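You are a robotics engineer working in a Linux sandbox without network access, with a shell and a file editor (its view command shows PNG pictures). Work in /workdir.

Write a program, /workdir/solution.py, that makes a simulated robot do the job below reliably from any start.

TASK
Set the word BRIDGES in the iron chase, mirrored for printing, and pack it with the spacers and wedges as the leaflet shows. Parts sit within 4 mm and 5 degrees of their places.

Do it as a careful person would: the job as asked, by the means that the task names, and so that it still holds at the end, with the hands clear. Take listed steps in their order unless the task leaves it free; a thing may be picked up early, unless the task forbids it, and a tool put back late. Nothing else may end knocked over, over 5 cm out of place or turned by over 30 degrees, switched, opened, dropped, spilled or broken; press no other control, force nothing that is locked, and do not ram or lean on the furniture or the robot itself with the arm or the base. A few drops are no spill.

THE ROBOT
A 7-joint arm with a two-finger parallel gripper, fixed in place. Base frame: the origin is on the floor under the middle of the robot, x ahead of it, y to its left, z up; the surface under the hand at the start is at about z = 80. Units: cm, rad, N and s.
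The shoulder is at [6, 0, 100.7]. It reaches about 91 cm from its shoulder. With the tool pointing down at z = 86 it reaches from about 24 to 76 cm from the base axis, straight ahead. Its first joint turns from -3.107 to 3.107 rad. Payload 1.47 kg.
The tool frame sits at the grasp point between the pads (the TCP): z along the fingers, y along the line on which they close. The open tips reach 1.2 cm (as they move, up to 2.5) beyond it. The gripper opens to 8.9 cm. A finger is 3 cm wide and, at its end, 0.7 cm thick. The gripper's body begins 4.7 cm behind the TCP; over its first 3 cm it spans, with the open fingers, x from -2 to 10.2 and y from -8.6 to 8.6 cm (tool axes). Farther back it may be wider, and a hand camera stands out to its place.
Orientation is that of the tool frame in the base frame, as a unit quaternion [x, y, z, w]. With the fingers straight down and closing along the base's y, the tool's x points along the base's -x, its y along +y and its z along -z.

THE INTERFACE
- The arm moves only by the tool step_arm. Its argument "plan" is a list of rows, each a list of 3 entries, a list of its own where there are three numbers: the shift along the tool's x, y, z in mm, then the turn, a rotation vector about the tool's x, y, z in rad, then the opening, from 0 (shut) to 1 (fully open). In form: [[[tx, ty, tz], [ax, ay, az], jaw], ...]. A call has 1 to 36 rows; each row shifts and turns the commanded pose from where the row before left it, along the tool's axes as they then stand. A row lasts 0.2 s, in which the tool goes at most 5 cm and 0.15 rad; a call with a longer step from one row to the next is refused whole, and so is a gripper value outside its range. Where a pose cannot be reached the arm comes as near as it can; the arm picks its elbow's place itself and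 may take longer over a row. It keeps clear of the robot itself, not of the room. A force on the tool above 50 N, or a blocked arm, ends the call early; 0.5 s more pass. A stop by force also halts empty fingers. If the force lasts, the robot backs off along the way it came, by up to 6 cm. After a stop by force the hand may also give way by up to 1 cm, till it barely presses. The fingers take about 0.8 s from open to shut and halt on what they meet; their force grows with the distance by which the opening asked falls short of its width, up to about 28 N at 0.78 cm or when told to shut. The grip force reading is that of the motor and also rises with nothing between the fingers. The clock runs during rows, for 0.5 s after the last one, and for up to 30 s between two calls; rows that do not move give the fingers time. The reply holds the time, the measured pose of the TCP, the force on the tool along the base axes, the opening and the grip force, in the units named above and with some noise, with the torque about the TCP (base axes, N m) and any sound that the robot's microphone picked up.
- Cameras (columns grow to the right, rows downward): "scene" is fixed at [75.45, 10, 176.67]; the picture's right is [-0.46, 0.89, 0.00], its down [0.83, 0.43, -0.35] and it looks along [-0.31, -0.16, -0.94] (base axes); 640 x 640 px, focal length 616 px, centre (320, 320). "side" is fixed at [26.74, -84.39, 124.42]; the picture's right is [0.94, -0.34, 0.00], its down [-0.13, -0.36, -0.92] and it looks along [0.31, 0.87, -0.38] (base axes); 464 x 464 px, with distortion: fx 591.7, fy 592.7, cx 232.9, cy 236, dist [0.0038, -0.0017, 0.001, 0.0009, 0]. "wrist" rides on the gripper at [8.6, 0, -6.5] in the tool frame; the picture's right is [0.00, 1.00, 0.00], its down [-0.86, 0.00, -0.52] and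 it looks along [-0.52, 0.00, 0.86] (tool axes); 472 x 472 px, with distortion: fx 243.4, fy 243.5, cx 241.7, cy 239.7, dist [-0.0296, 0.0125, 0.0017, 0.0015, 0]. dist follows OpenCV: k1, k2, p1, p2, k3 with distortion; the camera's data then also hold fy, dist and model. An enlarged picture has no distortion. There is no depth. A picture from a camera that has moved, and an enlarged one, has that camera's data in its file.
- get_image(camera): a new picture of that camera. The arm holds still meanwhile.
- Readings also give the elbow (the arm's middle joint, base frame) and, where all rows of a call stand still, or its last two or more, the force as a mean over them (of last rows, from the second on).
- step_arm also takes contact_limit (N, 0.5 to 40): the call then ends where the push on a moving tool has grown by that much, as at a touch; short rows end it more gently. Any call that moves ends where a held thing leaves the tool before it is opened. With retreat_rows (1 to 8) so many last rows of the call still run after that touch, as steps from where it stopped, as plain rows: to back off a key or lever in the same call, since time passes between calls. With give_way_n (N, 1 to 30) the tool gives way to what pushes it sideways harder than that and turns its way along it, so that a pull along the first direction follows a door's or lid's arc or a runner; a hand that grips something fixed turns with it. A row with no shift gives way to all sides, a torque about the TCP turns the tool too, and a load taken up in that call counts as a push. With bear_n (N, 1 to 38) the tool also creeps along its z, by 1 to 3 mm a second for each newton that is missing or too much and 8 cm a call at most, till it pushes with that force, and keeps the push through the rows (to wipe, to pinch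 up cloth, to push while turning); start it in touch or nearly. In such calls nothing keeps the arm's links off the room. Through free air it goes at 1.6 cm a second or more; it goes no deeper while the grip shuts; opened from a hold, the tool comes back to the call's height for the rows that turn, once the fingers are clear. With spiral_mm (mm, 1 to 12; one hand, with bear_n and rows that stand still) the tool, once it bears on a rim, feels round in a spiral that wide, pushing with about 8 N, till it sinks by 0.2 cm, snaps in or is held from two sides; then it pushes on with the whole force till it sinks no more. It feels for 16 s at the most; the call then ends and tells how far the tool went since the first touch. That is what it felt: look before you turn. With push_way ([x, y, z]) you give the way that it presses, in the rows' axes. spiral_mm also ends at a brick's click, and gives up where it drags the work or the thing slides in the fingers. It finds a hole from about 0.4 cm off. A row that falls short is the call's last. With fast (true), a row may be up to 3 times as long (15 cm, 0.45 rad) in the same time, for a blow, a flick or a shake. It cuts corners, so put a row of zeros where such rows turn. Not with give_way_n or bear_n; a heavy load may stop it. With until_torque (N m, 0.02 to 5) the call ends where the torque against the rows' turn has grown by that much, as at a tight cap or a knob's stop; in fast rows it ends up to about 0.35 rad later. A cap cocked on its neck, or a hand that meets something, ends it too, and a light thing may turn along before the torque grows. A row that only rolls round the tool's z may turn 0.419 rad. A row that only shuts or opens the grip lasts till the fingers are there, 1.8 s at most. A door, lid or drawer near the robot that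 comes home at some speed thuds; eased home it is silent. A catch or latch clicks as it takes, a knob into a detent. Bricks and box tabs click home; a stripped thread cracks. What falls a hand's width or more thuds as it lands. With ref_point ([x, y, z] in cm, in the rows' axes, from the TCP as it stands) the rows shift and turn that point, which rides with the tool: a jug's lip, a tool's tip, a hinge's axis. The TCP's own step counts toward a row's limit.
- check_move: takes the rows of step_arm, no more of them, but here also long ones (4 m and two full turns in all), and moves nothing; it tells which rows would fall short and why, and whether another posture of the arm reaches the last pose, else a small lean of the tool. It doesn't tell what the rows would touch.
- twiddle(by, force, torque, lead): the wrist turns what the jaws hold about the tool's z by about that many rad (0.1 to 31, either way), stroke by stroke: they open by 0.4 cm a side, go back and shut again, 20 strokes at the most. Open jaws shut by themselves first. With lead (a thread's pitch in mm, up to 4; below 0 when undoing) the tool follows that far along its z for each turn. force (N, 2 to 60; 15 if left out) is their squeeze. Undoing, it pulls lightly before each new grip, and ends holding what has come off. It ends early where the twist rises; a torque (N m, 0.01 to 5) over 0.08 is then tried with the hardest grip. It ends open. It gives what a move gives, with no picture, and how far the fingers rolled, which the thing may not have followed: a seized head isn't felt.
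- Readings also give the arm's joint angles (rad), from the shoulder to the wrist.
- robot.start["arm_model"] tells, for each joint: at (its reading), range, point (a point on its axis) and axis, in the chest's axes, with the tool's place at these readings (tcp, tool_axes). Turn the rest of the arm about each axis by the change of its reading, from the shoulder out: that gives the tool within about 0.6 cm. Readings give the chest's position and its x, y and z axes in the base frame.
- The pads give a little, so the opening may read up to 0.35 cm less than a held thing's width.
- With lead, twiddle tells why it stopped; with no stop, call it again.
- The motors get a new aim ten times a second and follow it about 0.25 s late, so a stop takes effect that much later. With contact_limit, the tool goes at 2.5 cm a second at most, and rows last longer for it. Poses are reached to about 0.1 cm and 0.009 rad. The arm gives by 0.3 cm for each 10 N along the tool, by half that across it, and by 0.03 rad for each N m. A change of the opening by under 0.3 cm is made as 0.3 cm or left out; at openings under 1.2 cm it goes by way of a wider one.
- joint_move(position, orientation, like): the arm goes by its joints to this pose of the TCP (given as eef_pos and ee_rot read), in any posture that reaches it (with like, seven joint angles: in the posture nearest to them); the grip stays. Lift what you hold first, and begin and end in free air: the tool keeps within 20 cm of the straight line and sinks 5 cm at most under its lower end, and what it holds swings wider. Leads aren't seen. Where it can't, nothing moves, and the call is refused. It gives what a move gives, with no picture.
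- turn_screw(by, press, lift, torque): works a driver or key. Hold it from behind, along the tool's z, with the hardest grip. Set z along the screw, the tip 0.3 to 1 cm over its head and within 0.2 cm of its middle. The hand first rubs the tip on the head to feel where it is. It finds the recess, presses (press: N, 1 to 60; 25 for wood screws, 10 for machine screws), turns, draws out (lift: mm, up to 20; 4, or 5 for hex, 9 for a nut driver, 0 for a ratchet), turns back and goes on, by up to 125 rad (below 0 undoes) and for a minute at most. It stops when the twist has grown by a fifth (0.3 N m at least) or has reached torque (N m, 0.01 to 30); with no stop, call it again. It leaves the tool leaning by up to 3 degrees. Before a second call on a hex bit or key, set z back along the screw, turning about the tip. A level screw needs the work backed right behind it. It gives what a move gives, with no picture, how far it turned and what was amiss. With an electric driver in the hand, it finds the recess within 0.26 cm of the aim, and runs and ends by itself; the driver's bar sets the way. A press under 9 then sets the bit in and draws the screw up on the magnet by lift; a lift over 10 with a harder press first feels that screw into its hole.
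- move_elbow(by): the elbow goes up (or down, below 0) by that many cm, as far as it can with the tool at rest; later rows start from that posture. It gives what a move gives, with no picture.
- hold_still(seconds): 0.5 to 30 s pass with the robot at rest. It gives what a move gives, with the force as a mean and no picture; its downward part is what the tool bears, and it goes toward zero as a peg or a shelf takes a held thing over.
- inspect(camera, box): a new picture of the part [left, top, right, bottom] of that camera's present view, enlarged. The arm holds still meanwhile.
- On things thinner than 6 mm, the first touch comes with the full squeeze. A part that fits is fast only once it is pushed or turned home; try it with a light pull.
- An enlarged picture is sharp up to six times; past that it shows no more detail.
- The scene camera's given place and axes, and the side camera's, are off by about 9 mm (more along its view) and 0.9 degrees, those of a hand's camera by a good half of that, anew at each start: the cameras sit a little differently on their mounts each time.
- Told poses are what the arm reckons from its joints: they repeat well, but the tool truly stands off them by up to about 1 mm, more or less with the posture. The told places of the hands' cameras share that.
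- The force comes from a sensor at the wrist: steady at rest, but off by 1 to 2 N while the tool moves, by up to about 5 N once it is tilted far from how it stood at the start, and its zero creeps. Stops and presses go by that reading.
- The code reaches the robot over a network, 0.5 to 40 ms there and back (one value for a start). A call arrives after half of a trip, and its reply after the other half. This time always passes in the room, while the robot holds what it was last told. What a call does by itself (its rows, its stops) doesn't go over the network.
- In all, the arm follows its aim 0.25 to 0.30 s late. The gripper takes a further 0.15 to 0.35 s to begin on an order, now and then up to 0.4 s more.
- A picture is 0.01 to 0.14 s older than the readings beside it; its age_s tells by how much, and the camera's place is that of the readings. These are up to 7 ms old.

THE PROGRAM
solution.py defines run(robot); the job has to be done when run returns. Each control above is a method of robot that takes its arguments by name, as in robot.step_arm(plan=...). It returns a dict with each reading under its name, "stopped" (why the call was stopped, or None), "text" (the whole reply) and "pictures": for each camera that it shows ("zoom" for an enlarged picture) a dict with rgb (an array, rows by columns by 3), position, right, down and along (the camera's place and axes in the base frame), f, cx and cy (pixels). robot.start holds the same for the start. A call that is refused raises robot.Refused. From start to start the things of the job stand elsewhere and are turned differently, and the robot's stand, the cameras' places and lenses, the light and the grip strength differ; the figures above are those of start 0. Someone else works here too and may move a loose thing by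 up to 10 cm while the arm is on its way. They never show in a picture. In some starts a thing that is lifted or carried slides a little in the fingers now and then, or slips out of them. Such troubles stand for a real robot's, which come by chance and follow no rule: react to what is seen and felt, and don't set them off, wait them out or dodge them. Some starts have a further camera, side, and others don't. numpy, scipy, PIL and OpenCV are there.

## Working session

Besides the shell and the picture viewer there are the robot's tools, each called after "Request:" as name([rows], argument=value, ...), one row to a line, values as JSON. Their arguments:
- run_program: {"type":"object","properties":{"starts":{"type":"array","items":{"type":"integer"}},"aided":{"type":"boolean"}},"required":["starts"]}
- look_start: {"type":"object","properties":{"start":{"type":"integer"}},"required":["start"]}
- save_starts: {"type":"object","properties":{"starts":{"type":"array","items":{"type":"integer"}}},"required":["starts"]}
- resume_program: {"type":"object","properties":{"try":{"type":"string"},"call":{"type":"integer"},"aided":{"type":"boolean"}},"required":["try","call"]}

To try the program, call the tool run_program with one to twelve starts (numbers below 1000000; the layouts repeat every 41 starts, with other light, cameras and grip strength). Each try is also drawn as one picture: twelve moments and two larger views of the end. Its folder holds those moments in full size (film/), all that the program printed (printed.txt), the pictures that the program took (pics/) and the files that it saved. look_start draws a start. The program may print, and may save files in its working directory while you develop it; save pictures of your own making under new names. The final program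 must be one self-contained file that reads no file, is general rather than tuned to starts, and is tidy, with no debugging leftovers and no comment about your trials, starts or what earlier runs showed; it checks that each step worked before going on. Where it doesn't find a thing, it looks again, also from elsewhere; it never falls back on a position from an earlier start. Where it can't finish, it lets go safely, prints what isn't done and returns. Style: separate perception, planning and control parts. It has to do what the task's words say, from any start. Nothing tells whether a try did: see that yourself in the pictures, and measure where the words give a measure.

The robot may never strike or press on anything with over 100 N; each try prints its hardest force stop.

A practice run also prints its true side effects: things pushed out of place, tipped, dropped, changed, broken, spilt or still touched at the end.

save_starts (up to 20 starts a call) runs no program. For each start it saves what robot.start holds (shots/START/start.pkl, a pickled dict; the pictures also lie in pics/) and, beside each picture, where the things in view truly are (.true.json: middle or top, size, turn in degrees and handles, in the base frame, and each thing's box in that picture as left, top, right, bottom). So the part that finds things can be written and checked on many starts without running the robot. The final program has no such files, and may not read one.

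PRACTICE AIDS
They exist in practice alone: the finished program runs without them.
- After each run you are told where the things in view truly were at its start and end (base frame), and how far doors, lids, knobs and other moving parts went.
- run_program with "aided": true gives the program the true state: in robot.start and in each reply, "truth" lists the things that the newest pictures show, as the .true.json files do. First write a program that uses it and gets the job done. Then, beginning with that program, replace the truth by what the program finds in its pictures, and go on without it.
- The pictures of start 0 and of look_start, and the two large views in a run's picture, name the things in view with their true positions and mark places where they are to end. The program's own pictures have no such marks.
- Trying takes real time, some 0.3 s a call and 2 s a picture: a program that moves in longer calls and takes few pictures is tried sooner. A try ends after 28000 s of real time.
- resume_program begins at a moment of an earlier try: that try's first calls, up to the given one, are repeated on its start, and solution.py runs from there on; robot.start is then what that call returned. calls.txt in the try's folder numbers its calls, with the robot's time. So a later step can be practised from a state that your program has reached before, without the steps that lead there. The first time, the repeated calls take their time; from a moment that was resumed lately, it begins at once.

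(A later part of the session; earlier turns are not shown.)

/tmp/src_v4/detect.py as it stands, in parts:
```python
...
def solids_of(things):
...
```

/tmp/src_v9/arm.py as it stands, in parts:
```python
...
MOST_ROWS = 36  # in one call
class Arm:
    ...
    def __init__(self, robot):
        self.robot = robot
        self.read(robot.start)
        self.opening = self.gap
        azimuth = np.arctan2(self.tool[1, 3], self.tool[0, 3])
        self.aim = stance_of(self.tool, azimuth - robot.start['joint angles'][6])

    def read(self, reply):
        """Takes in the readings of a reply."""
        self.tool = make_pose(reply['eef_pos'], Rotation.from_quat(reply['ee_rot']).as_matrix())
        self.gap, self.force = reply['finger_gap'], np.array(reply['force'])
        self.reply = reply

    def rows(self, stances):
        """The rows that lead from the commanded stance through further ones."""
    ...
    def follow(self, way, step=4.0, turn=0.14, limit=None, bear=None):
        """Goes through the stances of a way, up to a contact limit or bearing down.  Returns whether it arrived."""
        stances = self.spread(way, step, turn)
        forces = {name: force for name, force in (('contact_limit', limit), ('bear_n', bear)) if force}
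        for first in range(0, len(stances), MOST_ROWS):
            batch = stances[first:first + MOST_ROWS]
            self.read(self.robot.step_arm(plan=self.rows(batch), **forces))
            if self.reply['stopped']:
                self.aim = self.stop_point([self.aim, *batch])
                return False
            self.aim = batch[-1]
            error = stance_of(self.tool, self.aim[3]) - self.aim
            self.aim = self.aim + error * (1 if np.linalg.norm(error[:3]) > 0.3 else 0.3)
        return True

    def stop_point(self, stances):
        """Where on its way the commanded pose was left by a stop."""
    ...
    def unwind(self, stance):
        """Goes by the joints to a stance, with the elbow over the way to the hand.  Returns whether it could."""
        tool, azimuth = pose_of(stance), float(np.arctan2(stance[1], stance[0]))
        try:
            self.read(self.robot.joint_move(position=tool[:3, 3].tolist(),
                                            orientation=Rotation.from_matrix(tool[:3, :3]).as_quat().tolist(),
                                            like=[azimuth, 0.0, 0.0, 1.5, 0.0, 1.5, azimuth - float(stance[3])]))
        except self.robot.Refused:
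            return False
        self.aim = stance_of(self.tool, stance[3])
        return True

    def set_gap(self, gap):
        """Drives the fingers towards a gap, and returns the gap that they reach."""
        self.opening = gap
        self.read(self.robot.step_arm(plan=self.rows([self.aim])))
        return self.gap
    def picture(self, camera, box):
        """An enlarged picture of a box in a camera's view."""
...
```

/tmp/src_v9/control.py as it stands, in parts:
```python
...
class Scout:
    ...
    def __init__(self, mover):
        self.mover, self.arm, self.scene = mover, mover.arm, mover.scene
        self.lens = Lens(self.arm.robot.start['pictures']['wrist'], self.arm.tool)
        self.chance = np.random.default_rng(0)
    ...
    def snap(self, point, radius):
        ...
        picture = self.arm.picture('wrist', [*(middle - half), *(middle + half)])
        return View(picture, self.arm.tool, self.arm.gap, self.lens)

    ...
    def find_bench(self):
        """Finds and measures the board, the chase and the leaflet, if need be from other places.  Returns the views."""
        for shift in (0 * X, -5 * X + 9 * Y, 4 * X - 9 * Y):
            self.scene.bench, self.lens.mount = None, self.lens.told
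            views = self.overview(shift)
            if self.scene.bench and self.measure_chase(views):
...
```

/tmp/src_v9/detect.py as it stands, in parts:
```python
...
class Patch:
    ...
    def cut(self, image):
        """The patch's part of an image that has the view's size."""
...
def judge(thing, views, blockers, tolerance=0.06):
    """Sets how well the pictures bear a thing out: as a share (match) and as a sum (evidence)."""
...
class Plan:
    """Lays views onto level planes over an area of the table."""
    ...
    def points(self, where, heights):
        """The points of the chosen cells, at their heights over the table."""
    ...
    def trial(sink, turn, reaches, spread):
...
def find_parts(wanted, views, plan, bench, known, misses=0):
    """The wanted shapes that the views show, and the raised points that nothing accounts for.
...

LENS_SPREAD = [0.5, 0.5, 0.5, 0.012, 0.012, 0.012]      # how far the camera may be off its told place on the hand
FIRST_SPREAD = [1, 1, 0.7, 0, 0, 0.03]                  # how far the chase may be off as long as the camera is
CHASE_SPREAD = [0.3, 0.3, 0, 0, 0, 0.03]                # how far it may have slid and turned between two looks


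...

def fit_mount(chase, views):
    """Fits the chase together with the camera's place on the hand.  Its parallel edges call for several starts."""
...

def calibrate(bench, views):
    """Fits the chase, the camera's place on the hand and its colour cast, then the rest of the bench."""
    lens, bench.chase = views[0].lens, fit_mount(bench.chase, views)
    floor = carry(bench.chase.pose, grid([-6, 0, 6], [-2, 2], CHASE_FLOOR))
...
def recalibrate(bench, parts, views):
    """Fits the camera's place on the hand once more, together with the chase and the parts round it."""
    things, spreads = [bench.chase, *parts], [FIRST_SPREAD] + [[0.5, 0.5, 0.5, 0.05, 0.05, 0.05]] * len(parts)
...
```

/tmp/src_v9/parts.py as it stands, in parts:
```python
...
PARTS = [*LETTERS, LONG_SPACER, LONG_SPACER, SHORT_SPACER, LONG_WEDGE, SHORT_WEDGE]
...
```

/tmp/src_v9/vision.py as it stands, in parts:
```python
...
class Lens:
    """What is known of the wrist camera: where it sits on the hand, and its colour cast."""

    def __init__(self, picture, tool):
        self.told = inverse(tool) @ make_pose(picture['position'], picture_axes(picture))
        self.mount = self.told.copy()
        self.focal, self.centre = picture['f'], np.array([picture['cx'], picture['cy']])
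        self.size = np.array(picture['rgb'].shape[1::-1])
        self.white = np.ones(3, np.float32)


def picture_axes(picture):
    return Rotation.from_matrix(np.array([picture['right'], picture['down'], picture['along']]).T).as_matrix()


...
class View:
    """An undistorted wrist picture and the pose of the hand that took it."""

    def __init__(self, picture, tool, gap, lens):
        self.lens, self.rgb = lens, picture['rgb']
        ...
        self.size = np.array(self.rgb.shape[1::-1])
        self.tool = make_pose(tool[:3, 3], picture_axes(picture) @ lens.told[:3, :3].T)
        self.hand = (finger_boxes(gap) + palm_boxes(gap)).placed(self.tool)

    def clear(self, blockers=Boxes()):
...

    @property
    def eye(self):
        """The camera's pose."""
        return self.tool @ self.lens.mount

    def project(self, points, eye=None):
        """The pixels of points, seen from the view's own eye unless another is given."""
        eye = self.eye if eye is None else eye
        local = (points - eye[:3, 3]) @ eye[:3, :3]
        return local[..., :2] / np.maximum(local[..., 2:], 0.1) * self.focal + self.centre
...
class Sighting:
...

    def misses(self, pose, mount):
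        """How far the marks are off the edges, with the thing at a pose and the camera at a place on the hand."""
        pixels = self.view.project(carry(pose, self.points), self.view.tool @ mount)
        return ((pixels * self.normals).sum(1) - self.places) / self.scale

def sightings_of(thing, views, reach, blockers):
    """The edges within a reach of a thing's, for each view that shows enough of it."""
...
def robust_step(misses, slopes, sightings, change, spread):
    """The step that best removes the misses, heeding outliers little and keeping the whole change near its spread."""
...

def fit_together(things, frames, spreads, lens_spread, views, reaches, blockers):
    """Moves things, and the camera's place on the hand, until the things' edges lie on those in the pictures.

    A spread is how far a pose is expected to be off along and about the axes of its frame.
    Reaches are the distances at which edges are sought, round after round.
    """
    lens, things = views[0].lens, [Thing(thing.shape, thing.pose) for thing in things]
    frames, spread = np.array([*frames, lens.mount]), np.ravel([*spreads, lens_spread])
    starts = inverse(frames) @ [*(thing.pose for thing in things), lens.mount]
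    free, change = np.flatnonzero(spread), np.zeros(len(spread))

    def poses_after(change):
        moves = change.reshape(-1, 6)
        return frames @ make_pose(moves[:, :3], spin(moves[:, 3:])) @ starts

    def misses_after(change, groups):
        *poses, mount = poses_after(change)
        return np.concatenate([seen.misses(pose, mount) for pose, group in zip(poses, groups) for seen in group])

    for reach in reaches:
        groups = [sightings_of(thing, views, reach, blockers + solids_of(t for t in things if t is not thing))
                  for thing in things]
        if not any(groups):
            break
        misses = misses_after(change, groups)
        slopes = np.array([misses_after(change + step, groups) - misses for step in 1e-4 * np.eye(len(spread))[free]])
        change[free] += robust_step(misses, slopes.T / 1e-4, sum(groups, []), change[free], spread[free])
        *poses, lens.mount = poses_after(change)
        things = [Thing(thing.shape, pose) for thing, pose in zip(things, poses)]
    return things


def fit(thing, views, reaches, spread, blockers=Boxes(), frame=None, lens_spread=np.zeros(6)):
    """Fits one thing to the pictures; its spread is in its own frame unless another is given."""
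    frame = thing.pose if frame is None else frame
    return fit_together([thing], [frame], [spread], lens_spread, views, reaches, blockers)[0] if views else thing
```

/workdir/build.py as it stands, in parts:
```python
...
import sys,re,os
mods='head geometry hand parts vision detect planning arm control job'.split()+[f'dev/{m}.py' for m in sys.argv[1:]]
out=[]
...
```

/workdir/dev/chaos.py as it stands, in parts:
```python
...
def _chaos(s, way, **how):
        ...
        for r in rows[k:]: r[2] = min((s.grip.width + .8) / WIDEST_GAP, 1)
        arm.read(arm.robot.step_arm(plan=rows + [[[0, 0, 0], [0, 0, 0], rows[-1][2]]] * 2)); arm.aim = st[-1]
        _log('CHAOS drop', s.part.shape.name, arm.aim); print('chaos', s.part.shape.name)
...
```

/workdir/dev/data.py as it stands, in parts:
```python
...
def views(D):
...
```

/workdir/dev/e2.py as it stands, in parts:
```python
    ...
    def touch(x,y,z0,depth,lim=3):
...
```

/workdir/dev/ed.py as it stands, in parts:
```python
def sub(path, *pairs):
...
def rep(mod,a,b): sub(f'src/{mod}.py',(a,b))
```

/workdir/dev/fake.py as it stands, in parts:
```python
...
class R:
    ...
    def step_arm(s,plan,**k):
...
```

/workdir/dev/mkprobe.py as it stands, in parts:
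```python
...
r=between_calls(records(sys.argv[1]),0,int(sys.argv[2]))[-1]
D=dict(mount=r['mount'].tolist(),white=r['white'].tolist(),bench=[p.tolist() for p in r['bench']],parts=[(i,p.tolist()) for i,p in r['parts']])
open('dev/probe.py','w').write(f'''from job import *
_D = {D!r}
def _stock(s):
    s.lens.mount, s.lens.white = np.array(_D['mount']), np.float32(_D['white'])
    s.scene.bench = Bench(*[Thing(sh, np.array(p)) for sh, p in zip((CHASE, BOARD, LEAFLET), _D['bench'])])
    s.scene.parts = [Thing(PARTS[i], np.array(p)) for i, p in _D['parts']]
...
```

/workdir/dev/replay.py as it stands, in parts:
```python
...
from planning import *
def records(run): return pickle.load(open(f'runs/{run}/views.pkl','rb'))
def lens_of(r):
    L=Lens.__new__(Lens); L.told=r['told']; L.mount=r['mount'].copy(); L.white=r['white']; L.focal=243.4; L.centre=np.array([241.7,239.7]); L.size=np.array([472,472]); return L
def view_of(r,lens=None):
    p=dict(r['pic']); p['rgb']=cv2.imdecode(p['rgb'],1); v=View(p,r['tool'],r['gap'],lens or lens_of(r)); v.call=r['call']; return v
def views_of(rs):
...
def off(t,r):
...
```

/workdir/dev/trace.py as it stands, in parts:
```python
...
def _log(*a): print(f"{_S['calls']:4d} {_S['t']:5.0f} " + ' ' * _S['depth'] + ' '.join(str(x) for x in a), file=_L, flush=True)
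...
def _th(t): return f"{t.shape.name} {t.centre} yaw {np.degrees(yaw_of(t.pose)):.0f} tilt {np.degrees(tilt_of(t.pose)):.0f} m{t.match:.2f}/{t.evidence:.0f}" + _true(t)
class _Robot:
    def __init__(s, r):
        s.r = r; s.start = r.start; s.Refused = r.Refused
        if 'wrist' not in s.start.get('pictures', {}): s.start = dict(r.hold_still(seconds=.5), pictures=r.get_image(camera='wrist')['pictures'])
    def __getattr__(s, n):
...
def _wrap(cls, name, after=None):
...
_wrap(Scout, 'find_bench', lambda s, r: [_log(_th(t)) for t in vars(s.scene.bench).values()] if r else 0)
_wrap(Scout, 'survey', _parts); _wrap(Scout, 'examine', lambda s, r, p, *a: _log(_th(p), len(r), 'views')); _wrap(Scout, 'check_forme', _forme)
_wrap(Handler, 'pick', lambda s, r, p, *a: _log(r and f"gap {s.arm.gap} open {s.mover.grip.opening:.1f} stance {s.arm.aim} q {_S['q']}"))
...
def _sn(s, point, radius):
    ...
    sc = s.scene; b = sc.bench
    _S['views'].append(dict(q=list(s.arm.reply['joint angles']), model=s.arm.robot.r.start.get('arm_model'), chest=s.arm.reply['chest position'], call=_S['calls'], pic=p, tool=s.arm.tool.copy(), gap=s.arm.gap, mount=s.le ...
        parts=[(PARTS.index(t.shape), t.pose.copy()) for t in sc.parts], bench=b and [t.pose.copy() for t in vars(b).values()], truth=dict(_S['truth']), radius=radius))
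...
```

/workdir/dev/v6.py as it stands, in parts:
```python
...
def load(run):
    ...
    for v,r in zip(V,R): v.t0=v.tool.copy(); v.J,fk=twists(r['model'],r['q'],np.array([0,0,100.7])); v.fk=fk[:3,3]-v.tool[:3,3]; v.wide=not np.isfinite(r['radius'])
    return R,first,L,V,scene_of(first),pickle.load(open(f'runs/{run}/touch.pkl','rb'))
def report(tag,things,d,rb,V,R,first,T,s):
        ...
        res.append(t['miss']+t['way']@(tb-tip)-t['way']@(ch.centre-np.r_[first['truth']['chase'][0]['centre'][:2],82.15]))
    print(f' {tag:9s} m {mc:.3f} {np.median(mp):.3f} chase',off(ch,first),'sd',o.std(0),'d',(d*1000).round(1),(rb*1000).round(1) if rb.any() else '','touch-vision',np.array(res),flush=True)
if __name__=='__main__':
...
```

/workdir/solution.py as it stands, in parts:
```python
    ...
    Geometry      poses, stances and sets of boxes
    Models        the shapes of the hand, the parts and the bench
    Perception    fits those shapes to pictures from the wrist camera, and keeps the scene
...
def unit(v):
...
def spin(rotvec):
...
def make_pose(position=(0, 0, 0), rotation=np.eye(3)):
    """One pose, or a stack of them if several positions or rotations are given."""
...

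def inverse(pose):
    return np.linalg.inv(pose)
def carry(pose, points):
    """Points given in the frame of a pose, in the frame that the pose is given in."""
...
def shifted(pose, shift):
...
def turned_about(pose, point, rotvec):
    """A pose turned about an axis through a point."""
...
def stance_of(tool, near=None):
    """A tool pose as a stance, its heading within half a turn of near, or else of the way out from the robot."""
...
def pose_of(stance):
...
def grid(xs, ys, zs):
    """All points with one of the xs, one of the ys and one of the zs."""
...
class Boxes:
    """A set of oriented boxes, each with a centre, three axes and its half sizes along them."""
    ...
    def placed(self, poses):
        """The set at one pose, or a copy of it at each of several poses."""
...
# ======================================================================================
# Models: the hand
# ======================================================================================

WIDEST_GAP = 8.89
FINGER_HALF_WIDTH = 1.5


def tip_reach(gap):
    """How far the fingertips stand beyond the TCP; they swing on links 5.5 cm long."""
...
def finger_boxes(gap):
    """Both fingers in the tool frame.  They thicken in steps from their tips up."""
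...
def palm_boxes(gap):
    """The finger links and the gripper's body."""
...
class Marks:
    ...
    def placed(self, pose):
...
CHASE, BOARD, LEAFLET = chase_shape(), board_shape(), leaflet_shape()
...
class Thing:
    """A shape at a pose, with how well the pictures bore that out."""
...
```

```bash
cd /workdir && grep -n "\.project(.*,\|view\.hand\|\.hand\b\|View(\|Lens(\|\.misses(" src/*.py && cat > dev/p10.py <<'E'
import sys; sys.path.insert(0,'dev')
from ed import *
rep('hand','''# Models: the hand
''','''# Models: the arm and the hand
''')
rep('hand','''def tip_reach(gap):''','''class Linkage:
    """The arm's joints.  Each truly stands a small offset from its reading, and so the tool is off its told pose."""

    def __init__(self, start):
        model, chest = start['arm_model'], make_pose(start['chest position'], np.transpose(start['chest axes']))
        self.points, self.axes = carry(chest, model['point']), unit(model['axis']) @ chest[:3, :3].T
        self.angles, self.offsets = np.array(model['at']), np.zeros(JOINTS)

    def twists(self, angles):
        """For each joint (last index), the rate at which it moves the tool when the arm stands at some angles."""
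        link, twists = np.eye(4), np.zeros((4, 4, JOINTS))
        for joint, (point, axis, turn) in enumerate(zip(self.points, self.axes, angles - self.angles)):
            rate = np.cross(np.eye(3), link[:3, :3] @ axis)
            twists[:3, :, joint] = np.c_[rate, -rate @ carry(link, point)]
            link = link @ turned_about(np.eye(4), point, axis * turn)
        return twists

    def correction(self, twists):
        """What takes a told pose of the tool to its true pose."""
        return np.eye(4) + twists @ self.offsets


def tip_reach(gap):''')
rep('hand','''WIDEST_GAP = 8.89
''','''JOINTS = 7
WIDEST_GAP = 8.89
''')
rep('geometry','''def inverse(pose):''','''def told_pose(readings):
    """The tool's pose as a reply tells it."""
    return make_pose(readings['eef_pos'], Rotation.from_quat(readings['ee_rot']).as_matrix())


def inverse(pose):''')
rep('head','the shapes of the hand, the parts and the bench','the arm\'s joints; the shapes of the hand, the parts and the bench')
sub('src/vision.py',
('''    """What is known of the wrist camera: where it sits on the hand, and its colour cast."""

    def __init__(self, picture, tool):
        self.told = inverse(tool) @ make_pose(picture['position'], picture_axes(picture))
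        self.mount = self.told.copy()
''','''    """What is known of the wrist camera: the linkage that carries it, its place on the hand and its colour cast."""

    def __init__(self, picture, readings, linkage):
        self.told = inverse(told_pose(readings)) @ make_pose(picture['position'], picture_axes(picture))
        self.mount, self.linkage = self.told.copy(), linkage
'''),
('''        self.white = np.ones(3, np.float32)
''','''        self.white = np.ones(3, np.float32)

    def assume(self, mount, offsets=np.zeros(JOINTS)):
        """Takes the camera to be at a place on the hand, and the joints to have some offsets."""
        self.mount, self.linkage.offsets = mount, offsets
'''),
('''    """An undistorted wrist picture and the pose of the hand that took it."""

    def __init__(self, picture, tool, gap, lens):''','''    """An undistorted wrist picture and how the arm stood when it was taken."""

    def __init__(self, picture, readings, lens):'''),
('''        self.tool = make_pose(tool[:3, 3], picture_axes(picture) @ lens.told[:3, :3].T)
        self.hand = (finger_boxes(gap) + palm_boxes(gap)).placed(self.tool)
''','''        self.told = make_pose(readings['eef_pos'], picture_axes(picture) @ lens.told[:3, :3].T)
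        self.twists = lens.linkage.twists(readings['joint angles'])
        self.gripper = finger_boxes(readings['finger_gap']) + palm_boxes(readings['finger_gap'])

    @property
    def tool(self):
        return self.lens.linkage.correction(self.twists) @ self.told

    @property
    def hand(self):
        return self.gripper.placed(self.tool)

    @property
    def eye(self):
        """The camera's pose."""
        return self.tool @ self.lens.mount
'''),
('''    @property
    def eye(self):
        """The camera's pose."""
        return self.tool @ self.lens.mount

    def project(self, points, eye=None):
        """The pixels of points, seen from the view's own eye unless another is given."""
        eye = self.eye if eye is None else eye
''','''    def project(self, points):
        """The pixels of points."""
        eye = self.eye
'''),
('''    def misses(self, pose, mount):
        """How far the marks are off the edges, with the thing at a pose and the camera at a place on the hand."""
        pixels = self.view.project(carry(pose, self.points), self.view.tool @ mount)
''','''    def misses(self, pose):
        """How far the marks are off the edges, with the thing at a pose."""
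        pixels = self.view.project(carry(pose, self.points))
'''))
cut('src/vision.py','def fit_together(',None,'''def fit_together(things, frames, spreads, lens_spread, views, reaches, blockers):
    """Moves things, and adjusts the lens, until the things' edges lie on those in the pictures.

    A spread is how far a pose is expected to be off along and about the axes of its frame; that of the lens
    is for its place on the hand and then for each joint.  Reaches are the distances at which edges are sought,
    round after round.
    """
    lens, things = views[0].lens, [Thing(thing.shape, thing.pose) for thing in things]
    frames, spread = np.array([*frames, lens.mount]), np.concatenate([*spreads, lens_spread])
    starts = inverse(frames) @ [*(thing.pose for thing in things), lens.mount]
    free, change = np.flatnonzero(spread), np.r_[np.zeros(6 * len(frames)), lens.linkage.offsets]

    def apply(change):
        moves = change[:-JOINTS].reshape(-1, 6)
        *poses, mount = frames @ make_pose(moves[:, :3], spin(moves[:, 3:])) @ starts
        lens.assume(mount, change[-JOINTS:].copy())
        return poses

    def misses_after(change, groups):
        return np.concatenate([seen.misses(pose) for pose, group in zip(apply(change), groups) for seen in group])

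    for reach in reaches:
        groups = [sightings_of(thing, views, reach, blockers + solids_of(t for t in things if t is not thing))
                  for thing in things]
        if not any(groups):
            break
        misses = misses_after(change, groups)
        slopes = np.array([misses_after(change + step, groups) - misses for step in 1e-5 * np.eye(len(spread))[free]])
        change[free] += robust_step(misses, slopes.T / 1e-5, sum(groups, []), change[free], spread[free])
        things = [Thing(thing.shape, pose) for thing, pose in zip(things, apply(change))]
    return things


def fit(thing, views, reaches, spread, blockers=Boxes(), frame=None, lens_spread=np.zeros(6 + JOINTS)):
    """Fits one thing to the pictures; its spread is in its own frame unless another is given."""
    frame = thing.pose if frame is None else frame
    return fit_together([thing], [frame], [spread], lens_spread, views, reaches, blockers)[0] if views else thing
''')
sub('src/detect.py',
('''LENS_SPREAD = [0.5, 0.5, 0.5, 0.012, 0.012, 0.012]      # how far the camera may be off its told place on the hand
FIRST_SPREAD = [1, 1, 0.7, 0, 0, 0.03]                  # how far the chase may be off as long as the camera is
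CHASE_SPREAD = [0.3, 0.3, 0, 0, 0, 0.03]                # how far it may have slid and turned between two looks
''','''LENS_SPREAD = [0.5] * 3 + [0.012] * 3 + [0.002] * JOINTS    # how far the camera's place and the joints may be off
FIRST_SPREAD = [1, 1, 0.7, 0, 0, 0.03]                      # how far the chase may be off as long as they are
CHASE_SPREAD = [0.3, 0.3, 0, 0, 0, 0.03]                    # how far it may have slid and turned between two looks
'''))
cut('src/detect.py','def fit_mount(','def calibrate(','''def fit_lens(chase, views):
    """Fits the chase together with the camera's place and the joints.  Its parallel edges call for several starts."""
    lens, steps, trials = views[0].lens, np.arange(-3, 4) * 0.55, []
    spreads = {'spread': FIRST_SPREAD, 'lens_spread': LENS_SPREAD}
    for shift in sorted(grid(steps, steps, [-0.9, 0, 0.9]), key=np.linalg.norm):
        lens.assume(shifted(lens.told, shift))
        start = Thing(CHASE, shifted(chase.pose, views[0].tool[:3, :3] @ shift))
        fitted = judge(fit(start, views, [1, 0.7, 0.5, 0.3, 0.2], **spreads), views, Boxes(), 0.1)
        trials.append((fitted, lens.mount, lens.linkage.offsets))
        if fitted.match > 0.84:
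            break
    chase, mount, offsets = max(trials, key=lambda trial: trial[0].match)
    lens.assume(mount, offsets)
    return fit(chase, views, [0.3, 0.2, 0.12, 0.1], **spreads)


''')
sub('src/detect.py',
('''    """Fits the chase, the camera's place on the hand and its colour cast, then the rest of the bench."""
    lens, bench.chase = views[0].lens, fit_mount(bench.chase, views)''','''    """Fits the chase, the lens and its colour cast, then the rest of the bench."""
    lens, bench.chase = views[0].lens, fit_lens(bench.chase, views)'''),
('''    """Fits the camera's place on the hand once more, together with the chase and the parts round it."""''',
'''    """Fits the lens once more, together with the chase and the parts round it."""'''))
sub('src/arm.py',
('''        self.robot = robot
        self.read(robot.start)
        self.opening = self.gap
        azimuth = np.arctan2(self.tool[1, 3], self.tool[0, 3])
        self.aim = stance_of(self.tool, azimuth - robot.start['joint angles'][6])

    def read(self, reply):
        """Takes in the readings of a reply."""
        self.tool = make_pose(reply['eef_pos'], Rotation.from_quat(reply['ee_rot']).as_matrix())
        self.gap, self.force = reply['finger_gap'], np.array(reply['force'])
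        self.reply = reply
''','''        self.robot, self.linkage, self.correction = robot, Linkage(robot.start), np.eye(4)
        tool = told_pose(robot.start)
        heading = np.arctan2(tool[1, 3], tool[0, 3]) - robot.start['joint angles'][6]
        self.read(robot.start, stance_of(tool, heading))
        self.opening = self.gap

    def read(self, reply, aim):
        """Takes in the readings of a reply to a call that was to end at a stance.

        As the posture changes, so does the correction of the told poses; that moves the commanded pose as well.
        """
        before, self.correction = self.correction, self.linkage.correction(self.linkage.twists(reply['joint angles']))
        self.aim = stance_of(self.correction @ inverse(before) @ pose_of(aim), aim[3])
        self.tool, self.gap, self.reply = self.correction @ told_pose(reply), reply['finger_gap'], reply
'''),
('''            batch = stances[first:first + MOST_ROWS]
            self.read(self.robot.step_arm(plan=self.rows(batch), **forces))
            if self.reply['stopped']:
                self.aim = self.stop_point([self.aim, *batch])
                return False
            self.aim = batch[-1]
''','''            start, batch = self.aim, stances[first:first + MOST_ROWS]
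            self.read(self.robot.step_arm(plan=self.rows(batch), **forces), batch[-1])
            if self.reply['stopped']:
                self.aim = self.stop_point([start, *batch])
                return False
'''),
('''            self.read(self.robot.joint_move(position=tool[:3, 3].tolist(),
                                            orientation=Rotation.from_matrix(tool[:3, :3]).as_quat().tolist(),
                                            like=[azimuth, 0.0, 0.0, 1.5, 0.0, 1.5, azimuth - float(stance[3])]))
        except self.robot.Refused:
            return False
''','''            reply = self.robot.joint_move(position=tool[:3, 3].tolist(),
                                          orientation=Rotation.from_matrix(tool[:3, :3]).as_quat().tolist(),
                                          like=[azimuth, 0.0, 0.0, 1.5, 0.0, 1.5, azimuth - float(stance[3])])
        except self.robot.Refused:
            return False
        self.read(reply, stance)
'''),
('''        self.read(self.robot.step_arm(plan=self.rows([self.aim])))''','''        self.read(self.robot.step_arm(plan=self.rows([self.aim])), self.aim)'''))
sub('src/control.py',
('''Lens(self.arm.robot.start['pictures']['wrist'], self.arm.tool)''','''Lens(self.arm.robot.start['pictures']['wrist'], self.arm.robot.start, self.arm.linkage)'''),
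('''View(picture, self.arm.tool, self.arm.gap, self.lens)''','''View(picture, self.arm.reply, self.lens)'''),
('''            self.scene.bench, self.lens.mount = None, self.lens.told
''','''            self.scene.bench = None
            self.lens.assume(self.lens.told)
'''))
sub('dev/trace.py',
('''pictures=r.get_image(camera='wrist')['pictures'])''','''pictures=r.get_image(camera='wrist')['pictures'], arm_model=_D['model'])'''),
('''model=s.arm.robot.r.start.get('arm_model'),''','''model=s.arm.robot.start['arm_model'], offsets=s.lens.linkage.offsets.copy(), eef=s.arm.reply['eef_pos'],'''),
('''_wrap(Scout, 'survey', _parts)''','''_wrap(Scout, 'take_stock', lambda s, r: _log('offsets', (s.lens.linkage.offsets * 1000).round(1), 'mount', (s.lens.mount - s.lens.told)[:3, 3], _th(s.scene.bench.chase)))
_wrap(Scout, 'survey', _parts)'''))
sub('dev/chaos.py',
('''* 2)); arm.aim = st[-1]''','''* 2), st[-1])'''))
sub('dev/mkprobe.py',
("D=dict(mount","D=dict(model=r['model'],offsets=r['offsets'].tolist(),mount"),
("    s.scene.bench = Bench","    s.lens.linkage.offsets = np.array(_D['offsets'])\n    s.scene.bench = Bench"))
sub('dev/replay.py',
("L.size=np.array([472,472]); return L","""L.size=np.array([472,472])
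    L.linkage=Linkage({'arm_model':r.get('model') or _M,'chest position':[0,0,100.7],'chest axes':np.eye(3)}); L.linkage.offsets=r.get('offsets',np.zeros(7)).copy(); return L"""),
("v=View(p,r['tool'],r['gap'],lens or lens_of(r)); v.call=r['call']","v=View(p,{'eef_pos':r.get('eef',r['tool'][:3,3]),'finger_gap':r['gap'],'joint angles':r.get('q',np.zeros(7))},lens or lens_of(r)); v.call=r['call']; v.wide=not np.isfinite(r['radius'])"),
("def records(","_M=pickle.load(open('shots/0/start.pkl','rb'))['arm_model']\ndef records("))
E
python3 dev/p10.py && grep -n "\.force\b" src/*.py dev/trace.py dev/chaos.py; python3 build.py; awk 'length>120' solution.py
```

```text
src/control.py:98:        self.lens = Lens(self.arm.robot.start['pictures']['wrist'], self.arm.tool)
src/control.py:108:        return View(picture, self.arm.tool, self.arm.gap, self.lens)
src/detect.py:28:        self.middle, self.zoom = view.project(point), view.scale(point) * cell
src/detect.py:471:    white = np.median(np.concatenate([sample(view.rgb, view.project(floor))[view.shows(floor)] for view in views]), 0)
src/vision.py:65:        self.hand = (finger_boxes(gap) + palm_boxes(gap)).placed(self.tool)
src/vision.py:70:        for corners in (self.hand + blockers).grown(0.25).corners():
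src/vision.py:71:            outline = cv2.convexHull(np.clip(self.project(corners), -2e4, 2e4).astype(np.int32))
src/vision.py:97:        return self.frames(points) & ~(self.hand.grown(0.1) + blockers).hide(self.eye[:3, 3], points)
src/vision.py:154:        pixels = self.view.project(carry(pose, self.points), self.view.tool @ mount)
src/vision.py:203:        return np.concatenate([seen.misses(pose, mount) for pose, group in zip(poses, groups) for seen in group])
2502 lines
undefined: set()
```

```bash
cd /workdir && cat > dev/v7.py <<'E'
from replay import *
import sys,detect
np.set_printoptions(precision=2,suppress=True,linewidth=220)
def report(tag,L,bench,parts,V,first,T):
    things=[bench.chase,*parts]; late=[v for v in V if v.call>first['call']-1]; ch=things[0]
    mp=[judge(Thing(t.shape,t.pose),late,solids_of(o for o in things if o is not t),.07).match for t in things[1:]] or [0]
    o=np.array([x for x in (off(p,first) for p in things[1:]) if x is not None] or [[0,0,0]]); res=[]
    for t in T:
        tip=carry(t['tool'],Z*tip_reach(0)); tb=carry(L.linkage.correction(L.linkage.twists(t['q']))@t['tool'],Z*tip_reach(0))
        res.append(t['miss']+t['way']@(tb-tip)-t['way']@(ch.centre-np.r_[first['truth']['chase'][0]['centre'][:2],82.15]))
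    print(f' {tag:9s} n {len(parts)} m {ch.match:.3f} {np.median(mp):.3f} chase',off(ch,first),'sd',o.std(0),'d',(L.linkage.offsets*1000).round(1),'touch-vision',np.array(res),flush=True)
for run in sys.argv[1:]:
    R=records(run); first=[r for r in R if r['bench'] and len(r['parts'])>=10][0]; L=lens_of(R[0]); V=[view_of(r,L) for r in R]; T=pickle.load(open(f'runs/{run}/touch.pkl','rb')); print(run)
    A=[v for v,r in zip(V,R) if r['bench'] is None]; B=[v for v,r in zip(V,R) if r['radius']==13.5 and v.call<first['call']]
    S=[v for v,r in zip(V,R) if B[-1].call<v.call<first['call']-1 and not v.wide]
    t0=time.process_time(); b=find_bench(A,80.); calibrate(b,A+B); t1=time.process_time(); report('calibrate',L,b,[],V,first,T)
    plan=Plan(S,b.chase.centre,np.array((14,40))+.3*38,b.table,b.leaflet.solid); parts,_=find_parts(PARTS,S,plan,b,[]); report('found',L,b,parts,V,first,T)
    t2=time.process_time(); recalibrate(b,parts,A+B+S); t3=time.process_time(); report('recal',L,b,parts,V,first,T); print('  cpu',round(t1-t0),round(t2-t1),round(t3-t2))
E
(python3 dev/v7.py 036_start130 036_start22 036_start53 > /tmp/a.txt 2>&1 &  python3 dev/v7.py 036_start104 036_start96 036_start136 > /tmp/b.txt 2>&1; wait); cat /tmp/a.txt /tmp/b.txt
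```

```text
036_start130
 calibrate n 0 m 0.919 0.000 chase [0.01 0.18 0.1 ] sd [0. 0. 0.] d [ 0.  -5.3  1.3  1.6  0.4 -5.4  0.1] touch-vision [-0.05 -0.01 -0.04 -0.01  0.16 -0.02 -0.05  0.    0.02  0.  ]
 found     n 12 m 0.919 0.753 chase [0.01 0.18 0.1 ] sd [0.05 0.01 0.04] d [ 0.  -5.3  1.3  1.6  0.4 -5.4  0.1] touch-vision [-0.05 -0.01 -0.04 -0.01  0.16 -0.02 -0.05  0.    0.02  0.  ]
 recal     n 12 m 0.919 0.808 chase [0.03 0.16 0.04] sd [0.05 0.01 0.02] d [ 0.2 -5.7  1.3  2.4  0.5 -6.5  0.3] touch-vision [-0.1  -0.03 -0.03  0.01  0.14 -0.08 -0.1  -0.06 -0.04 -0.05]
  cpu 19 25 38
036_start22
 calibrate n 0 m 0.903 0.000 chase [0.06 0.06 0.04] sd [0. 0. 0.] d [ 0.   1.  -1.5  0.6  1.7 -2.3  0.2] touch-vision [-0.11 -0.07 -0.01  0.07  0.06 -0.13 -0.12 -0.09 -0.04]
 found     n 12 m 0.903 0.707 chase [0.06 0.06 0.04] sd [0.02 0.03 0.08] d [ 0.   1.  -1.5  0.6  1.7 -2.3  0.2] touch-vision [-0.11 -0.07 -0.01  0.07  0.06 -0.13 -0.12 -0.09 -0.04]
 recal     n 12 m 0.903 0.811 chase [0.05 0.02 0.07] sd [0.01 0.01 0.03] d [ 0.5  0.4 -2.7  0.7  1.9 -2.   0. ] touch-vision [-0.08 -0.06 -0.01  0.07  0.07 -0.09 -0.1  -0.07 -0.02]
  cpu 21 29 39
036_start53
 calibrate n 0 m 0.925 0.000 chase [0.04 0.15 0.13] sd [0. 0. 0.] d [ 0.  -0.8  2.3 -1.3  3.5  0.5 -0. ] touch-vision [-0.05 -0.03 -0.03  0.06  0.07 -0.04 -0.06  0.01  0.01  0.01]
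 found     n 12 m 0.925 0.837 chase [0.04 0.15 0.13] sd [0.08 0.02 0.03] d [ 0.  -0.8  2.3 -1.3  3.5  0.5 -0. ] touch-vision [-0.05 -0.03 -0.03  0.06  0.07 -0.04 -0.06  0.01  0.01  0.01]
 recal     n 12 m 0.925 0.840 chase [0.02 0.18 0.07] sd [0.09 0.02 0.03] d [-0.1  0.2  3.1 -1.1  3.1  0.5  0.2] touch-vision [-0.06 -0.02 -0.04  0.07  0.06 -0.06 -0.07  0.   -0.01 -0.01]
  cpu 21 29 39
036_start104
 calibrate n 0 m 0.882 0.000 chase [0.01 0.01 0.08] sd [0. 0. 0.] d [ 0.   1.1 -0.8  1.1 -1.   1.1 -0. ] touch-vision [-0.02 -0.06  0.02  0.04  0.09 -0.03 -0.05  0.04  0.02]
 found     n 12 m 0.882 0.684 chase [0.01 0.01 0.08] sd [0.02 0.02 0.05] d [ 0.   1.1 -0.8  1.1 -1.   1.1 -0. ] touch-vision [-0.02 -0.06  0.02  0.04  0.09 -0.03 -0.05  0.04  0.02]
 recal     n 12 m 0.882 0.766 chase [0.02 0.   0.04] sd [0.02 0.02 0.03] d [-0.1  1.2 -0.8  1.2 -1.1  0.8  0.1] touch-vision [-0.06 -0.06  0.02  0.04  0.1  -0.06 -0.08  0.   -0.01]
  cpu 20 29 40
036_start96
 calibrate n 0 m 0.913 0.000 chase [ 0.01 -0.02  0.12] sd [0. 0. 0.] d [-0.  -2.  -0.1  0.1  0.9 -1.3 -0.1] touch-vision [-0.04 -0.02 -0.03  0.07  0.08 -0.02 -0.02  0.02  0.03  0.01  0.03]
 found     n 12 m 0.913 0.787 chase [ 0.01 -0.02  0.12] sd [0.02 0.03 0.04] d [-0.  -2.  -0.1  0.1  0.9 -1.3 -0.1] touch-vision [-0.04 -0.02 -0.03  0.07  0.08 -0.02 -0.02  0.02  0.03  0.01  0.03]
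 recal     n 12 m 0.913 0.800 chase [ 0.03 -0.02  0.12] sd [0.02 0.04 0.04] d [-0.  -2.1 -0.1 -0.3  0.9 -1.2 -0.1] touch-vision [-0.06 -0.02 -0.03  0.08  0.08 -0.04 -0.04 -0.   -0.   -0.01  0.  ]
  cpu 21 46 41
036_start136
 calibrate n 0 m 0.882 0.000 chase [0.02 0.08 0.06] sd [0. 0. 0.] d [ 0.  -0.1 -1.8 -1.3  0.8  1.5  0. ] touch-vision [-0.08 -0.05 -0.03  0.02  0.15 -0.06 -0.08 -0.03  0.   -0.02]
 found     n 12 m 0.882 0.736 chase [0.02 0.08 0.06] sd [0.02 0.03 0.04] d [ 0.  -0.1 -1.8 -1.3  0.8  1.5  0. ] touch-vision [-0.08 -0.05 -0.03  0.02  0.15 -0.06 -0.08 -0.03  0.   -0.02]
 recal     n 12 m 0.882 0.804 chase [-0.01  0.11  0.05] sd [0.03 0.02 0.02] d [-0.3  0.  -0.6 -0.7  0.5  1.4  0.1] touch-vision [-0.07 -0.04 -0.05  0.04  0.13 -0.06 -0.06 -0.01  0.   -0.01]
  cpu 22 41 37
```

```bash
cd /workdir && rm -rf /tmp/src_v10 && cp -r src /tmp/src_v10 && python3 build.py trace
```

```text
2593 lines
undefined: {'_D'}
```

Request:
run_program(starts=[130,22,53,21,102,24], aided=true)

```text
start 130: the program ran to its end; ended at 852 s after 557 calls; force stops 0; side effects: none; picture: runs/037_start130/film.png
truly, at the start (base frame, cm): long spacer middle [55.6, -32.8, 82.3], turned -90.0 degrees; letter b block middle [46.1, 19.4, 82.7], turned 156.0 degrees; letter r block middle [57.2, 22.8, 82.7], turned 52.0 degrees; letter i block middle [47.5, 7.0, 82.7], turned 9.0 degrees; letter d block middle [39.7, 23.3, 82.7], turned 19.0 degrees; letter g block middle [44.6, 7.9, 82.7], turned -87.0 degrees; letter e block middle [53.6, 14.4, 82.7], turned -90.0 degrees; letter s block middle [41.7, -38.6, 82.7], turned -98.0 degrees; short spacer middle [46.0, -30.0, 82.3], turned 105.0 degrees; long spacer middle [50.9, -32.8, 82.3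], turned -90.0 degrees; short wedge middle [42.5, -1.6, 83.4], turned -90.0 degrees; long wedge middle [43.1, -16.6, 83.4], turned 89.0 degrees; typesetting board middle [49.1, -9.1, 80.7], turned -90.0 degrees; loan card middle [53.0, 30.0, 80.1], turned -180.0 degrees; iron chase middle [52.3, -9.1, 82.1], turned -90.0 degrees
truly, at the end (base frame, cm): long spacer middle [55.8, -9.1, 82.7], turned -90.0 degrees; letter b block middle [53.1, -17.8, 83.1], turned -90.0 degrees; letter r block middle [53.1, -15.1, 83.1], turned -90.0 degrees; letter i block middle [53.1, -13.1, 83.1], turned 90.0 degrees; letter d block middle [53.1, -11.1, 83.1], turned -90.0 degrees; letter g block middle [53.1, -8.2, 83.1], turned -90.0 degrees; letter e block middle [53.1, -5.7, 83.1], turned -90.0 degrees; letter s block middle [53.1, -3.4, 83.1], turned -90.0 degrees; short spacer middle [53.1, -1.5, 82.7], turned -180.0 degrees; long spacer middle [50.4, -9.1, 82.7], turned -89.0 degrees; short wedge middle [53.0, 0.1, 83.8], turned 0.0 degrees; long wedge middle [49.0, -9.0, 83.8], turned 90.0 degrees; iron chase middle [52.3, -9.1, 82.1], turned -90.0 degrees; typesetting board middle [49.1, -9.1, 80.7], turned -90.0 degrees; printing forme leaflet middle [69.4, -10.5, 93.3], turned -90.0 degrees; loan card middle [53.0, 30.0, 80.1], turned -180.0 degrees
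truly, parts that move: label printer print key slides from 0 (shut) to 3 (open) mm: -0 at the start, -0 to -0 on the way, -0 at the end; eyelet press lever turns from 0 (shut) to 48 (open) degrees: -0 at the start, -0 to -0 on the way, -0 at the end; booklet stapler lever turns from 0 (shut) to 48 (open) degrees: -0 at the start, -0 to -0 on the way, -0 at the end; label printer y key slides from 0 (shut) to 3 (open) mm: -0 at the start, -0 to -0 on the way, -0 at the end
BRIDGES is set and packed.
calls 557 t 851.6 cpu 156 MB 277

start 22: the program ran to its end; ended at 899 s after 630 calls; force stops 0; side effects: none; picture: runs/037_start22/film.png
truly, at the start (base frame, cm): long spacer middle [65.6, -17.8, 82.3], turned -90.0 degrees; letter b block middle [50.4, 29.4, 82.7], turned -117.0 degrees; letter r block middle [73.9, 31.0, 81.2], turned -127.0 degrees; letter i block middle [59.0, 23.9, 82.7], turned -162.0 degrees; letter d block middle [50.1, 37.5, 82.7], turned 33.0 degrees; letter g block middle [54.6, 22.9, 82.7], turned -87.0 degrees; letter e block middle [66.3, 30.1, 82.7], turned -82.0 degrees; letter s block middle [54.9, -18.0, 82.7], turned -142.0 degrees; short spacer middle [53.8, -23.7, 82.3], turned -16.0 degrees; long spacer middle [60.9, -17.8, 82.3], turned -90.0 degrees; short wedge middle [52.5, 13.4, 83.4], turned -90.0 degrees; long wedge middle [52.5, 0.9, 83.4], turned -90.0 degrees; typesetting board middle [59.1, 5.9, 80.7], turned -90.0 degrees; iron chase middle [62.3, 5.9, 82.1], turned -90.0 degrees; printing forme leaflet middle [79.4, 4.5, 93.3], turned -90.0 degrees; booklet middle [65.0, -41.0, 80.3], turned -97.0 degrees
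truly, at the end (base frame, cm): long spacer middle [65.8, 5.9, 82.7], turned -90.0 degrees; letter b block middle [63.1, -2.8, 83.1], turned -90.0 degrees; letter r block middle [63.1, -0.1, 83.1], turned -90.0 degrees; letter i block middle [63.1, 1.9, 83.1], turned -90.0 degrees; letter d block middle [63.1, 3.9, 83.1], turned -90.0 degrees; letter g block middle [63.1, 6.8, 83.1], turned -90.0 degrees; letter e block middle [63.1, 9.3, 83.1], turned -90.0 degrees; letter s block middle [63.1, 11.6, 83.1], turned -90.0 degrees; short spacer middle [63.1, 13.5, 82.7], turned 0.0 degrees; long spacer middle [60.4, 6.0, 82.7], turned -89.0 degrees; short wedge middle [63.0, 15.1, 83.8], turned 0.0 degrees; long wedge middle [58.9, 5.9, 83.8], turned -90.0 degrees; typesetting board middle [59.1, 5.9, 80.7], turned -90.0 degrees; iron chase middle [62.3, 5.9, 82.1], turned -90.0 degrees; printing forme leaflet middle [79.4, 4.5, 93.3], turned -90.0 degrees
truly, parts that move: label printer print key slides from 0 (shut) to 3 (open) mm: -0 at the start, -0 to -0 on the way, -0 at the end; booklet stapler lever turns from 0 (shut) to 48 (open) degrees: -0 at the start, -0 to -0 on the way, -0 at the end
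Looking again: the short wedge slipped out.
BRIDGES is set and packed.
calls 630 t 899.3 cpu 176 MB 277

start 53: the program ran to its end; ended at 936 s after 670 calls; force stops 0; side effects: none; picture: runs/037_start53/film.png
truly, at the start (base frame, cm): long spacer middle [60.6, -37.8, 82.3], turned -90.0 degrees; letter b block middle [49.6, 9.4, 82.7], turned -86.0 degrees; letter r block middle [57.2, 18.7, 82.7], turned 78.0 degrees; letter i block middle [57.6, 2.6, 82.7], turned 75.0 degrees; letter d block middle [48.1, 19.7, 82.7], turned -50.0 degrees; letter g block middle [46.5, 4.3, 82.7], turned -51.0 degrees; letter e block middle [63.1, 15.5, 82.7], turned -147.0 degrees; letter s block middle [52.1, -50.9, 81.2], turned 9.0 degrees; short spacer middle [55.3, -42.5, 82.3], turned 5.0 degrees; long spacer middle [45.4, -40.0, 82.3], turned 7.0 degrees; short wedge middle [47.5, -6.6, 83.4], turned -90.0 degrees; long wedge middle [49.8, -28.9, 83.4], turned -5.0 degrees; iron chase middle [57.3, -14.1, 82.1], turned -90.0 degrees; typesetting board middle [54.1, -14.1, 80.7], turned -90.0 degrees; printing forme leaflet middle [74.4, -15.5, 93.3], turned -90.0 degrees
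truly, at the end (base frame, cm): long spacer middle [60.8, -14.1, 82.7], turned -90.0 degrees; letter b block middle [58.1, -22.8, 83.1], turned -90.0 degrees; letter r block middle [58.1, -20.1, 83.1], turned -90.0 degrees; letter i block middle [58.1, -18.1, 83.1], turned 90.0 degrees; letter d block middle [58.1, -16.1, 83.1], turned -90.0 degrees; letter g block middle [58.1, -13.2, 83.1], turned -90.0 degrees; letter e block middle [58.1, -10.7, 83.1], turned -90.0 degrees; letter s block middle [58.1, -8.4, 83.1], turned -90.0 degrees; short spacer middle [58.1, -6.5, 82.7], turned -180.0 degrees; long spacer middle [55.4, -14.1, 82.7], turned 91.0 degrees; short wedge middle [57.9, -4.9, 83.8], turned 1.0 degrees; long wedge middle [54.0, -14.1, 83.8], turned -90.0 degrees; typesetting board middle [54.1, -14.1, 80.7], turned -90.0 degrees; iron chase middle [57.3, -14.1, 82.1], turned -90.0 degrees; printing forme leaflet middle [74.4, -15.5, 93.3], turned -90.0 degrees; loan card middle [58.0, 25.0, 80.1], turned -180.0 degrees
truly, parts that move: label printer print key slides from 0 (shut) to 3 (open) mm: -0 at the start, -0 to -0 on the way, -0 at the end
Looking again: the letter I is not where it was.
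Looking again: the letter E slipped out.
BRIDGES is set and packed.
calls 670 t 935.7 cpu 171 MB 277

start 21: the program ran to its end; ended at 899 s after 619 calls; force stops 0; side effects: none; picture: runs/037_start21/film.png
truly, at the start (base frame, cm): long spacer middle [60.6, -27.8, 82.3], turned -90.0 degrees; letter b block middle [45.4, 17.7, 82.7], turned 113.0 degrees; letter r block middle [56.9, 23.0, 82.7], turned 180.0 degrees; letter i block middle [53.4, 12.2, 82.7], turned -27.0 degrees; letter d block middle [48.9, 31.7, 82.0], turned 170.0 degrees; letter g block middle [50.9, 21.3, 82.7], turned 159.0 degrees; letter e block middle [66.2, 23.3, 81.2], turned 172.0 degrees; letter s block middle [48.8, -18.3, 82.7], turned -23.0 degrees; short spacer middle [48.2, -34.6, 82.3], turned 83.0 degrees; long spacer middle [55.9, -27.8, 82.3], turned -90.0 degrees; short wedge middle [48.1, 5.7, 83.4], turned 81.0 degrees; long wedge middle [47.5, -9.1, 83.4], turned -90.0 degrees; typesetting board middle [54.1, -4.1, 80.7], turned -90.0 degrees; iron chase middle [57.3, -4.1, 82.1], turned -90.0 degrees
truly, at the end (base frame, cm): long spacer middle [60.8, -4.1, 82.7], turned -90.0 degrees; letter b block middle [58.1, -12.8, 83.1], turned -90.0 degrees; letter r block middle [58.1, -10.1, 83.1], turned -90.0 degrees; letter i block middle [58.1, -8.1, 83.1], turned -90.0 degrees; letter d block middle [58.1, -6.1, 83.1], turned -90.0 degrees; letter g block middle [58.1, -3.2, 83.1], turned -90.0 degrees; letter e block middle [58.1, -0.7, 83.1], turned -90.0 degrees; letter s block middle [58.1, 1.6, 83.1], turned 90.0 degrees; short spacer middle [58.1, 3.5, 82.7], turned 0.0 degrees; long spacer middle [55.4, -4.0, 82.7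], turned -89.0 degrees; short wedge middle [58.0, 5.1, 83.8], turned 0.0 degrees; long wedge middle [54.0, -4.0, 83.8], turned -90.0 degrees; typesetting board middle [54.1, -4.1, 80.7], turned -90.0 degrees; iron chase middle [57.3, -4.1, 82.1], turned -90.0 degrees; printing forme leaflet middle [74.4, -5.5, 93.3], turned -90.0 degrees
truly, parts that move: label printer print key slides from 0 (shut) to 3 (open) mm: -0 at the start, -0 to -0 on the way, -0 at the end; booklet stapler lever turns from 0 (shut) to 48 (open) degrees: -0 at the start, -0 to -0 on the way, -0 at the end; label printer delete key slides from 0 (shut) to 3 (open) mm: -0 at the start, -0 to -0 on the way, -0 at the end
Looking again: the letter B is no longer there.
BRIDGES is set and packed.
calls 619 t 899.2 cpu 188 MB 277

start 102: the program ran to its end; ended at 942 s after 643 calls; force stops 0; side effects: none; picture: runs/037_start102/film.png
truly, at the start (base frame, cm): long spacer middle [70.6, -27.8, 82.3], turned -90.0 degrees; letter b block middle [59.1, 22.1, 82.7], turned 107.0 degrees; letter r block middle [72.4, 20.8, 82.7], turned -162.0 degrees; letter i block middle [65.2, 16.8, 82.7], turned 22.0 degrees; letter d block middle [49.3, 25.3, 81.2], turned -67.0 degrees; letter g block middle [60.2, 14.5, 82.7], turned -174.0 degrees; letter e block middle [78.9, 21.5, 81.2], turned -5.0 degrees; letter s block middle [60.8, -40.2, 81.9], turned -41.0 degrees; short spacer middle [60.7, -21.0, 82.3], turned 93.0 degrees; long spacer middle [65.9, -27.8, 82.3], turned -90.0 degrees; short wedge middle [57.5, 3.4, 83.4], turned -90.0 degrees; long wedge middle [55.8, -21.4, 83.4], turned -60.0 degrees; loan card middle [68.0, 35.0, 80.1], turned 180.0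 degrees; typesetting board middle [64.1, -4.1, 80.7], turned -90.0 degrees
truly, at the end (base frame, cm): long spacer middle [65.4, -4.1, 82.7], turned -89.0 degrees; letter b block middle [68.1, -12.8, 83.1], turned -90.0 degrees; letter r block middle [68.1, -10.1, 83.1], turned -90.0 degrees; letter i block middle [68.1, -8.1, 83.1], turned 90.0 degrees; letter d block middle [68.1, -6.1, 83.1], turned -90.0 degrees; letter g block middle [68.1, -3.2, 83.1], turned -90.0 degrees; letter e block middle [68.1, -0.7, 83.1], turned -90.0 degrees; letter s block middle [68.1, 1.6, 83.1], turned -90.0 degrees; short spacer middle [68.1, 3.5, 82.7], turned -180.0 degrees; long spacer middle [70.8, -4.1, 82.7], turned -90.0 degrees; short wedge middle [68.0, 5.1, 83.8], turned -180.0 degrees; long wedge middle [63.9, -4.1, 83.8], turned -90.0 degrees; typesetting board middle [64.1, -4.1, 80.7], turned -90.0 degrees; iron chase middle [67.3, -4.1, 82.1], turned -90.0 degrees
truly, parts that move: label printer print key slides from 0 (shut) to 3 (open) mm: -0 at the start, -0 to -0 on the way, -0 at the end
BRIDGES is set and packed.
calls 643 t 942.2 cpu 175 MB 277

start 24: the program ran to its end; ended at 959 s after 649 calls; force stops 0; side effects: none; picture: runs/037_start24/film.png
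truly, at the start (base frame, cm): long spacer middle [65.6, -17.8, 82.3], turned -90.0 degrees; letter b block middle [51.9, 33.5, 82.7], turned -29.0 degrees; letter r block middle [66.1, 39.2, 82.7], turned 43.0 degrees; letter i block middle [58.4, 22.9, 82.7], turned 161.0 degrees; letter d block middle [46.9, 37.5, 81.2], turned -47.0 degrees; letter g block middle [49.8, 24.8, 82.7], turned -90.0 degrees; letter e block middle [59.5, 29.6, 82.7], turned -113.0 degrees; letter s block middle [51.5, -12.8, 82.7], turned -151.0 degrees; short spacer middle [70.4, -22.6, 80.6], turned 61.0 degrees; long spacer middle [50.9, -26.3, 82.3], turned -4.0 degrees; short wedge middle [52.5, 13.4, 83.4], turned -90.0 degrees; long wedge middle [52.5, 0.9, 83.4], turned -90.0 degrees
truly, at the end (base frame, cm): long spacer middle [65.8, 5.9, 82.7], turned -90.0 degrees; letter b block middle [63.1, -2.8, 83.1], turned -90.0 degrees; letter r block middle [63.1, -0.2, 83.1], turned -90.0 degrees; letter i block middle [63.1, 1.8, 83.1], turned 90.0 degrees; letter d block middle [63.1, 3.9, 83.1], turned -90.0 degrees; letter g block middle [63.1, 6.8, 83.1], turned -90.0 degrees; letter e block middle [63.1, 9.3, 83.1], turned -90.0 degrees; letter s block middle [63.1, 11.6, 83.1], turned -90.0 degrees; short spacer middle [63.1, 13.5, 82.7], turned 180.0 degrees; long spacer middle [60.4, 5.9, 82.7], turned -89.0 degrees; short wedge middle [63.1, 15.1, 83.8], turned 0.0 degrees; long wedge middle [59.0, 5.9, 83.8], turned -90.0 degrees; typesetting board middle [59.1, 5.9, 80.7], turned -90.0 degrees; iron chase middle [62.3, 5.9, 82.1], turned -90.0 degrees; printing forme leaflet middle [79.4, 4.5, 93.3], turned -90.0 degrees
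truly, parts that move: label printer print key slides from 0 (shut) to 3 (open) mm: -0 at the start, -0 to -0 on the way, -0 at the end; booklet stapler lever turns from 0 (shut) to 48 (open) degrees: -0 at the start, -0 to -0 on the way, -0 at the end; label printer delete key slides from 0 (shut) to 3 (open) mm: -0 at the start, -0 to -0 on the way, -0 at the end
BRIDGES is set and packed.
calls 649 t 959.4 cpu 221 MB 276
```

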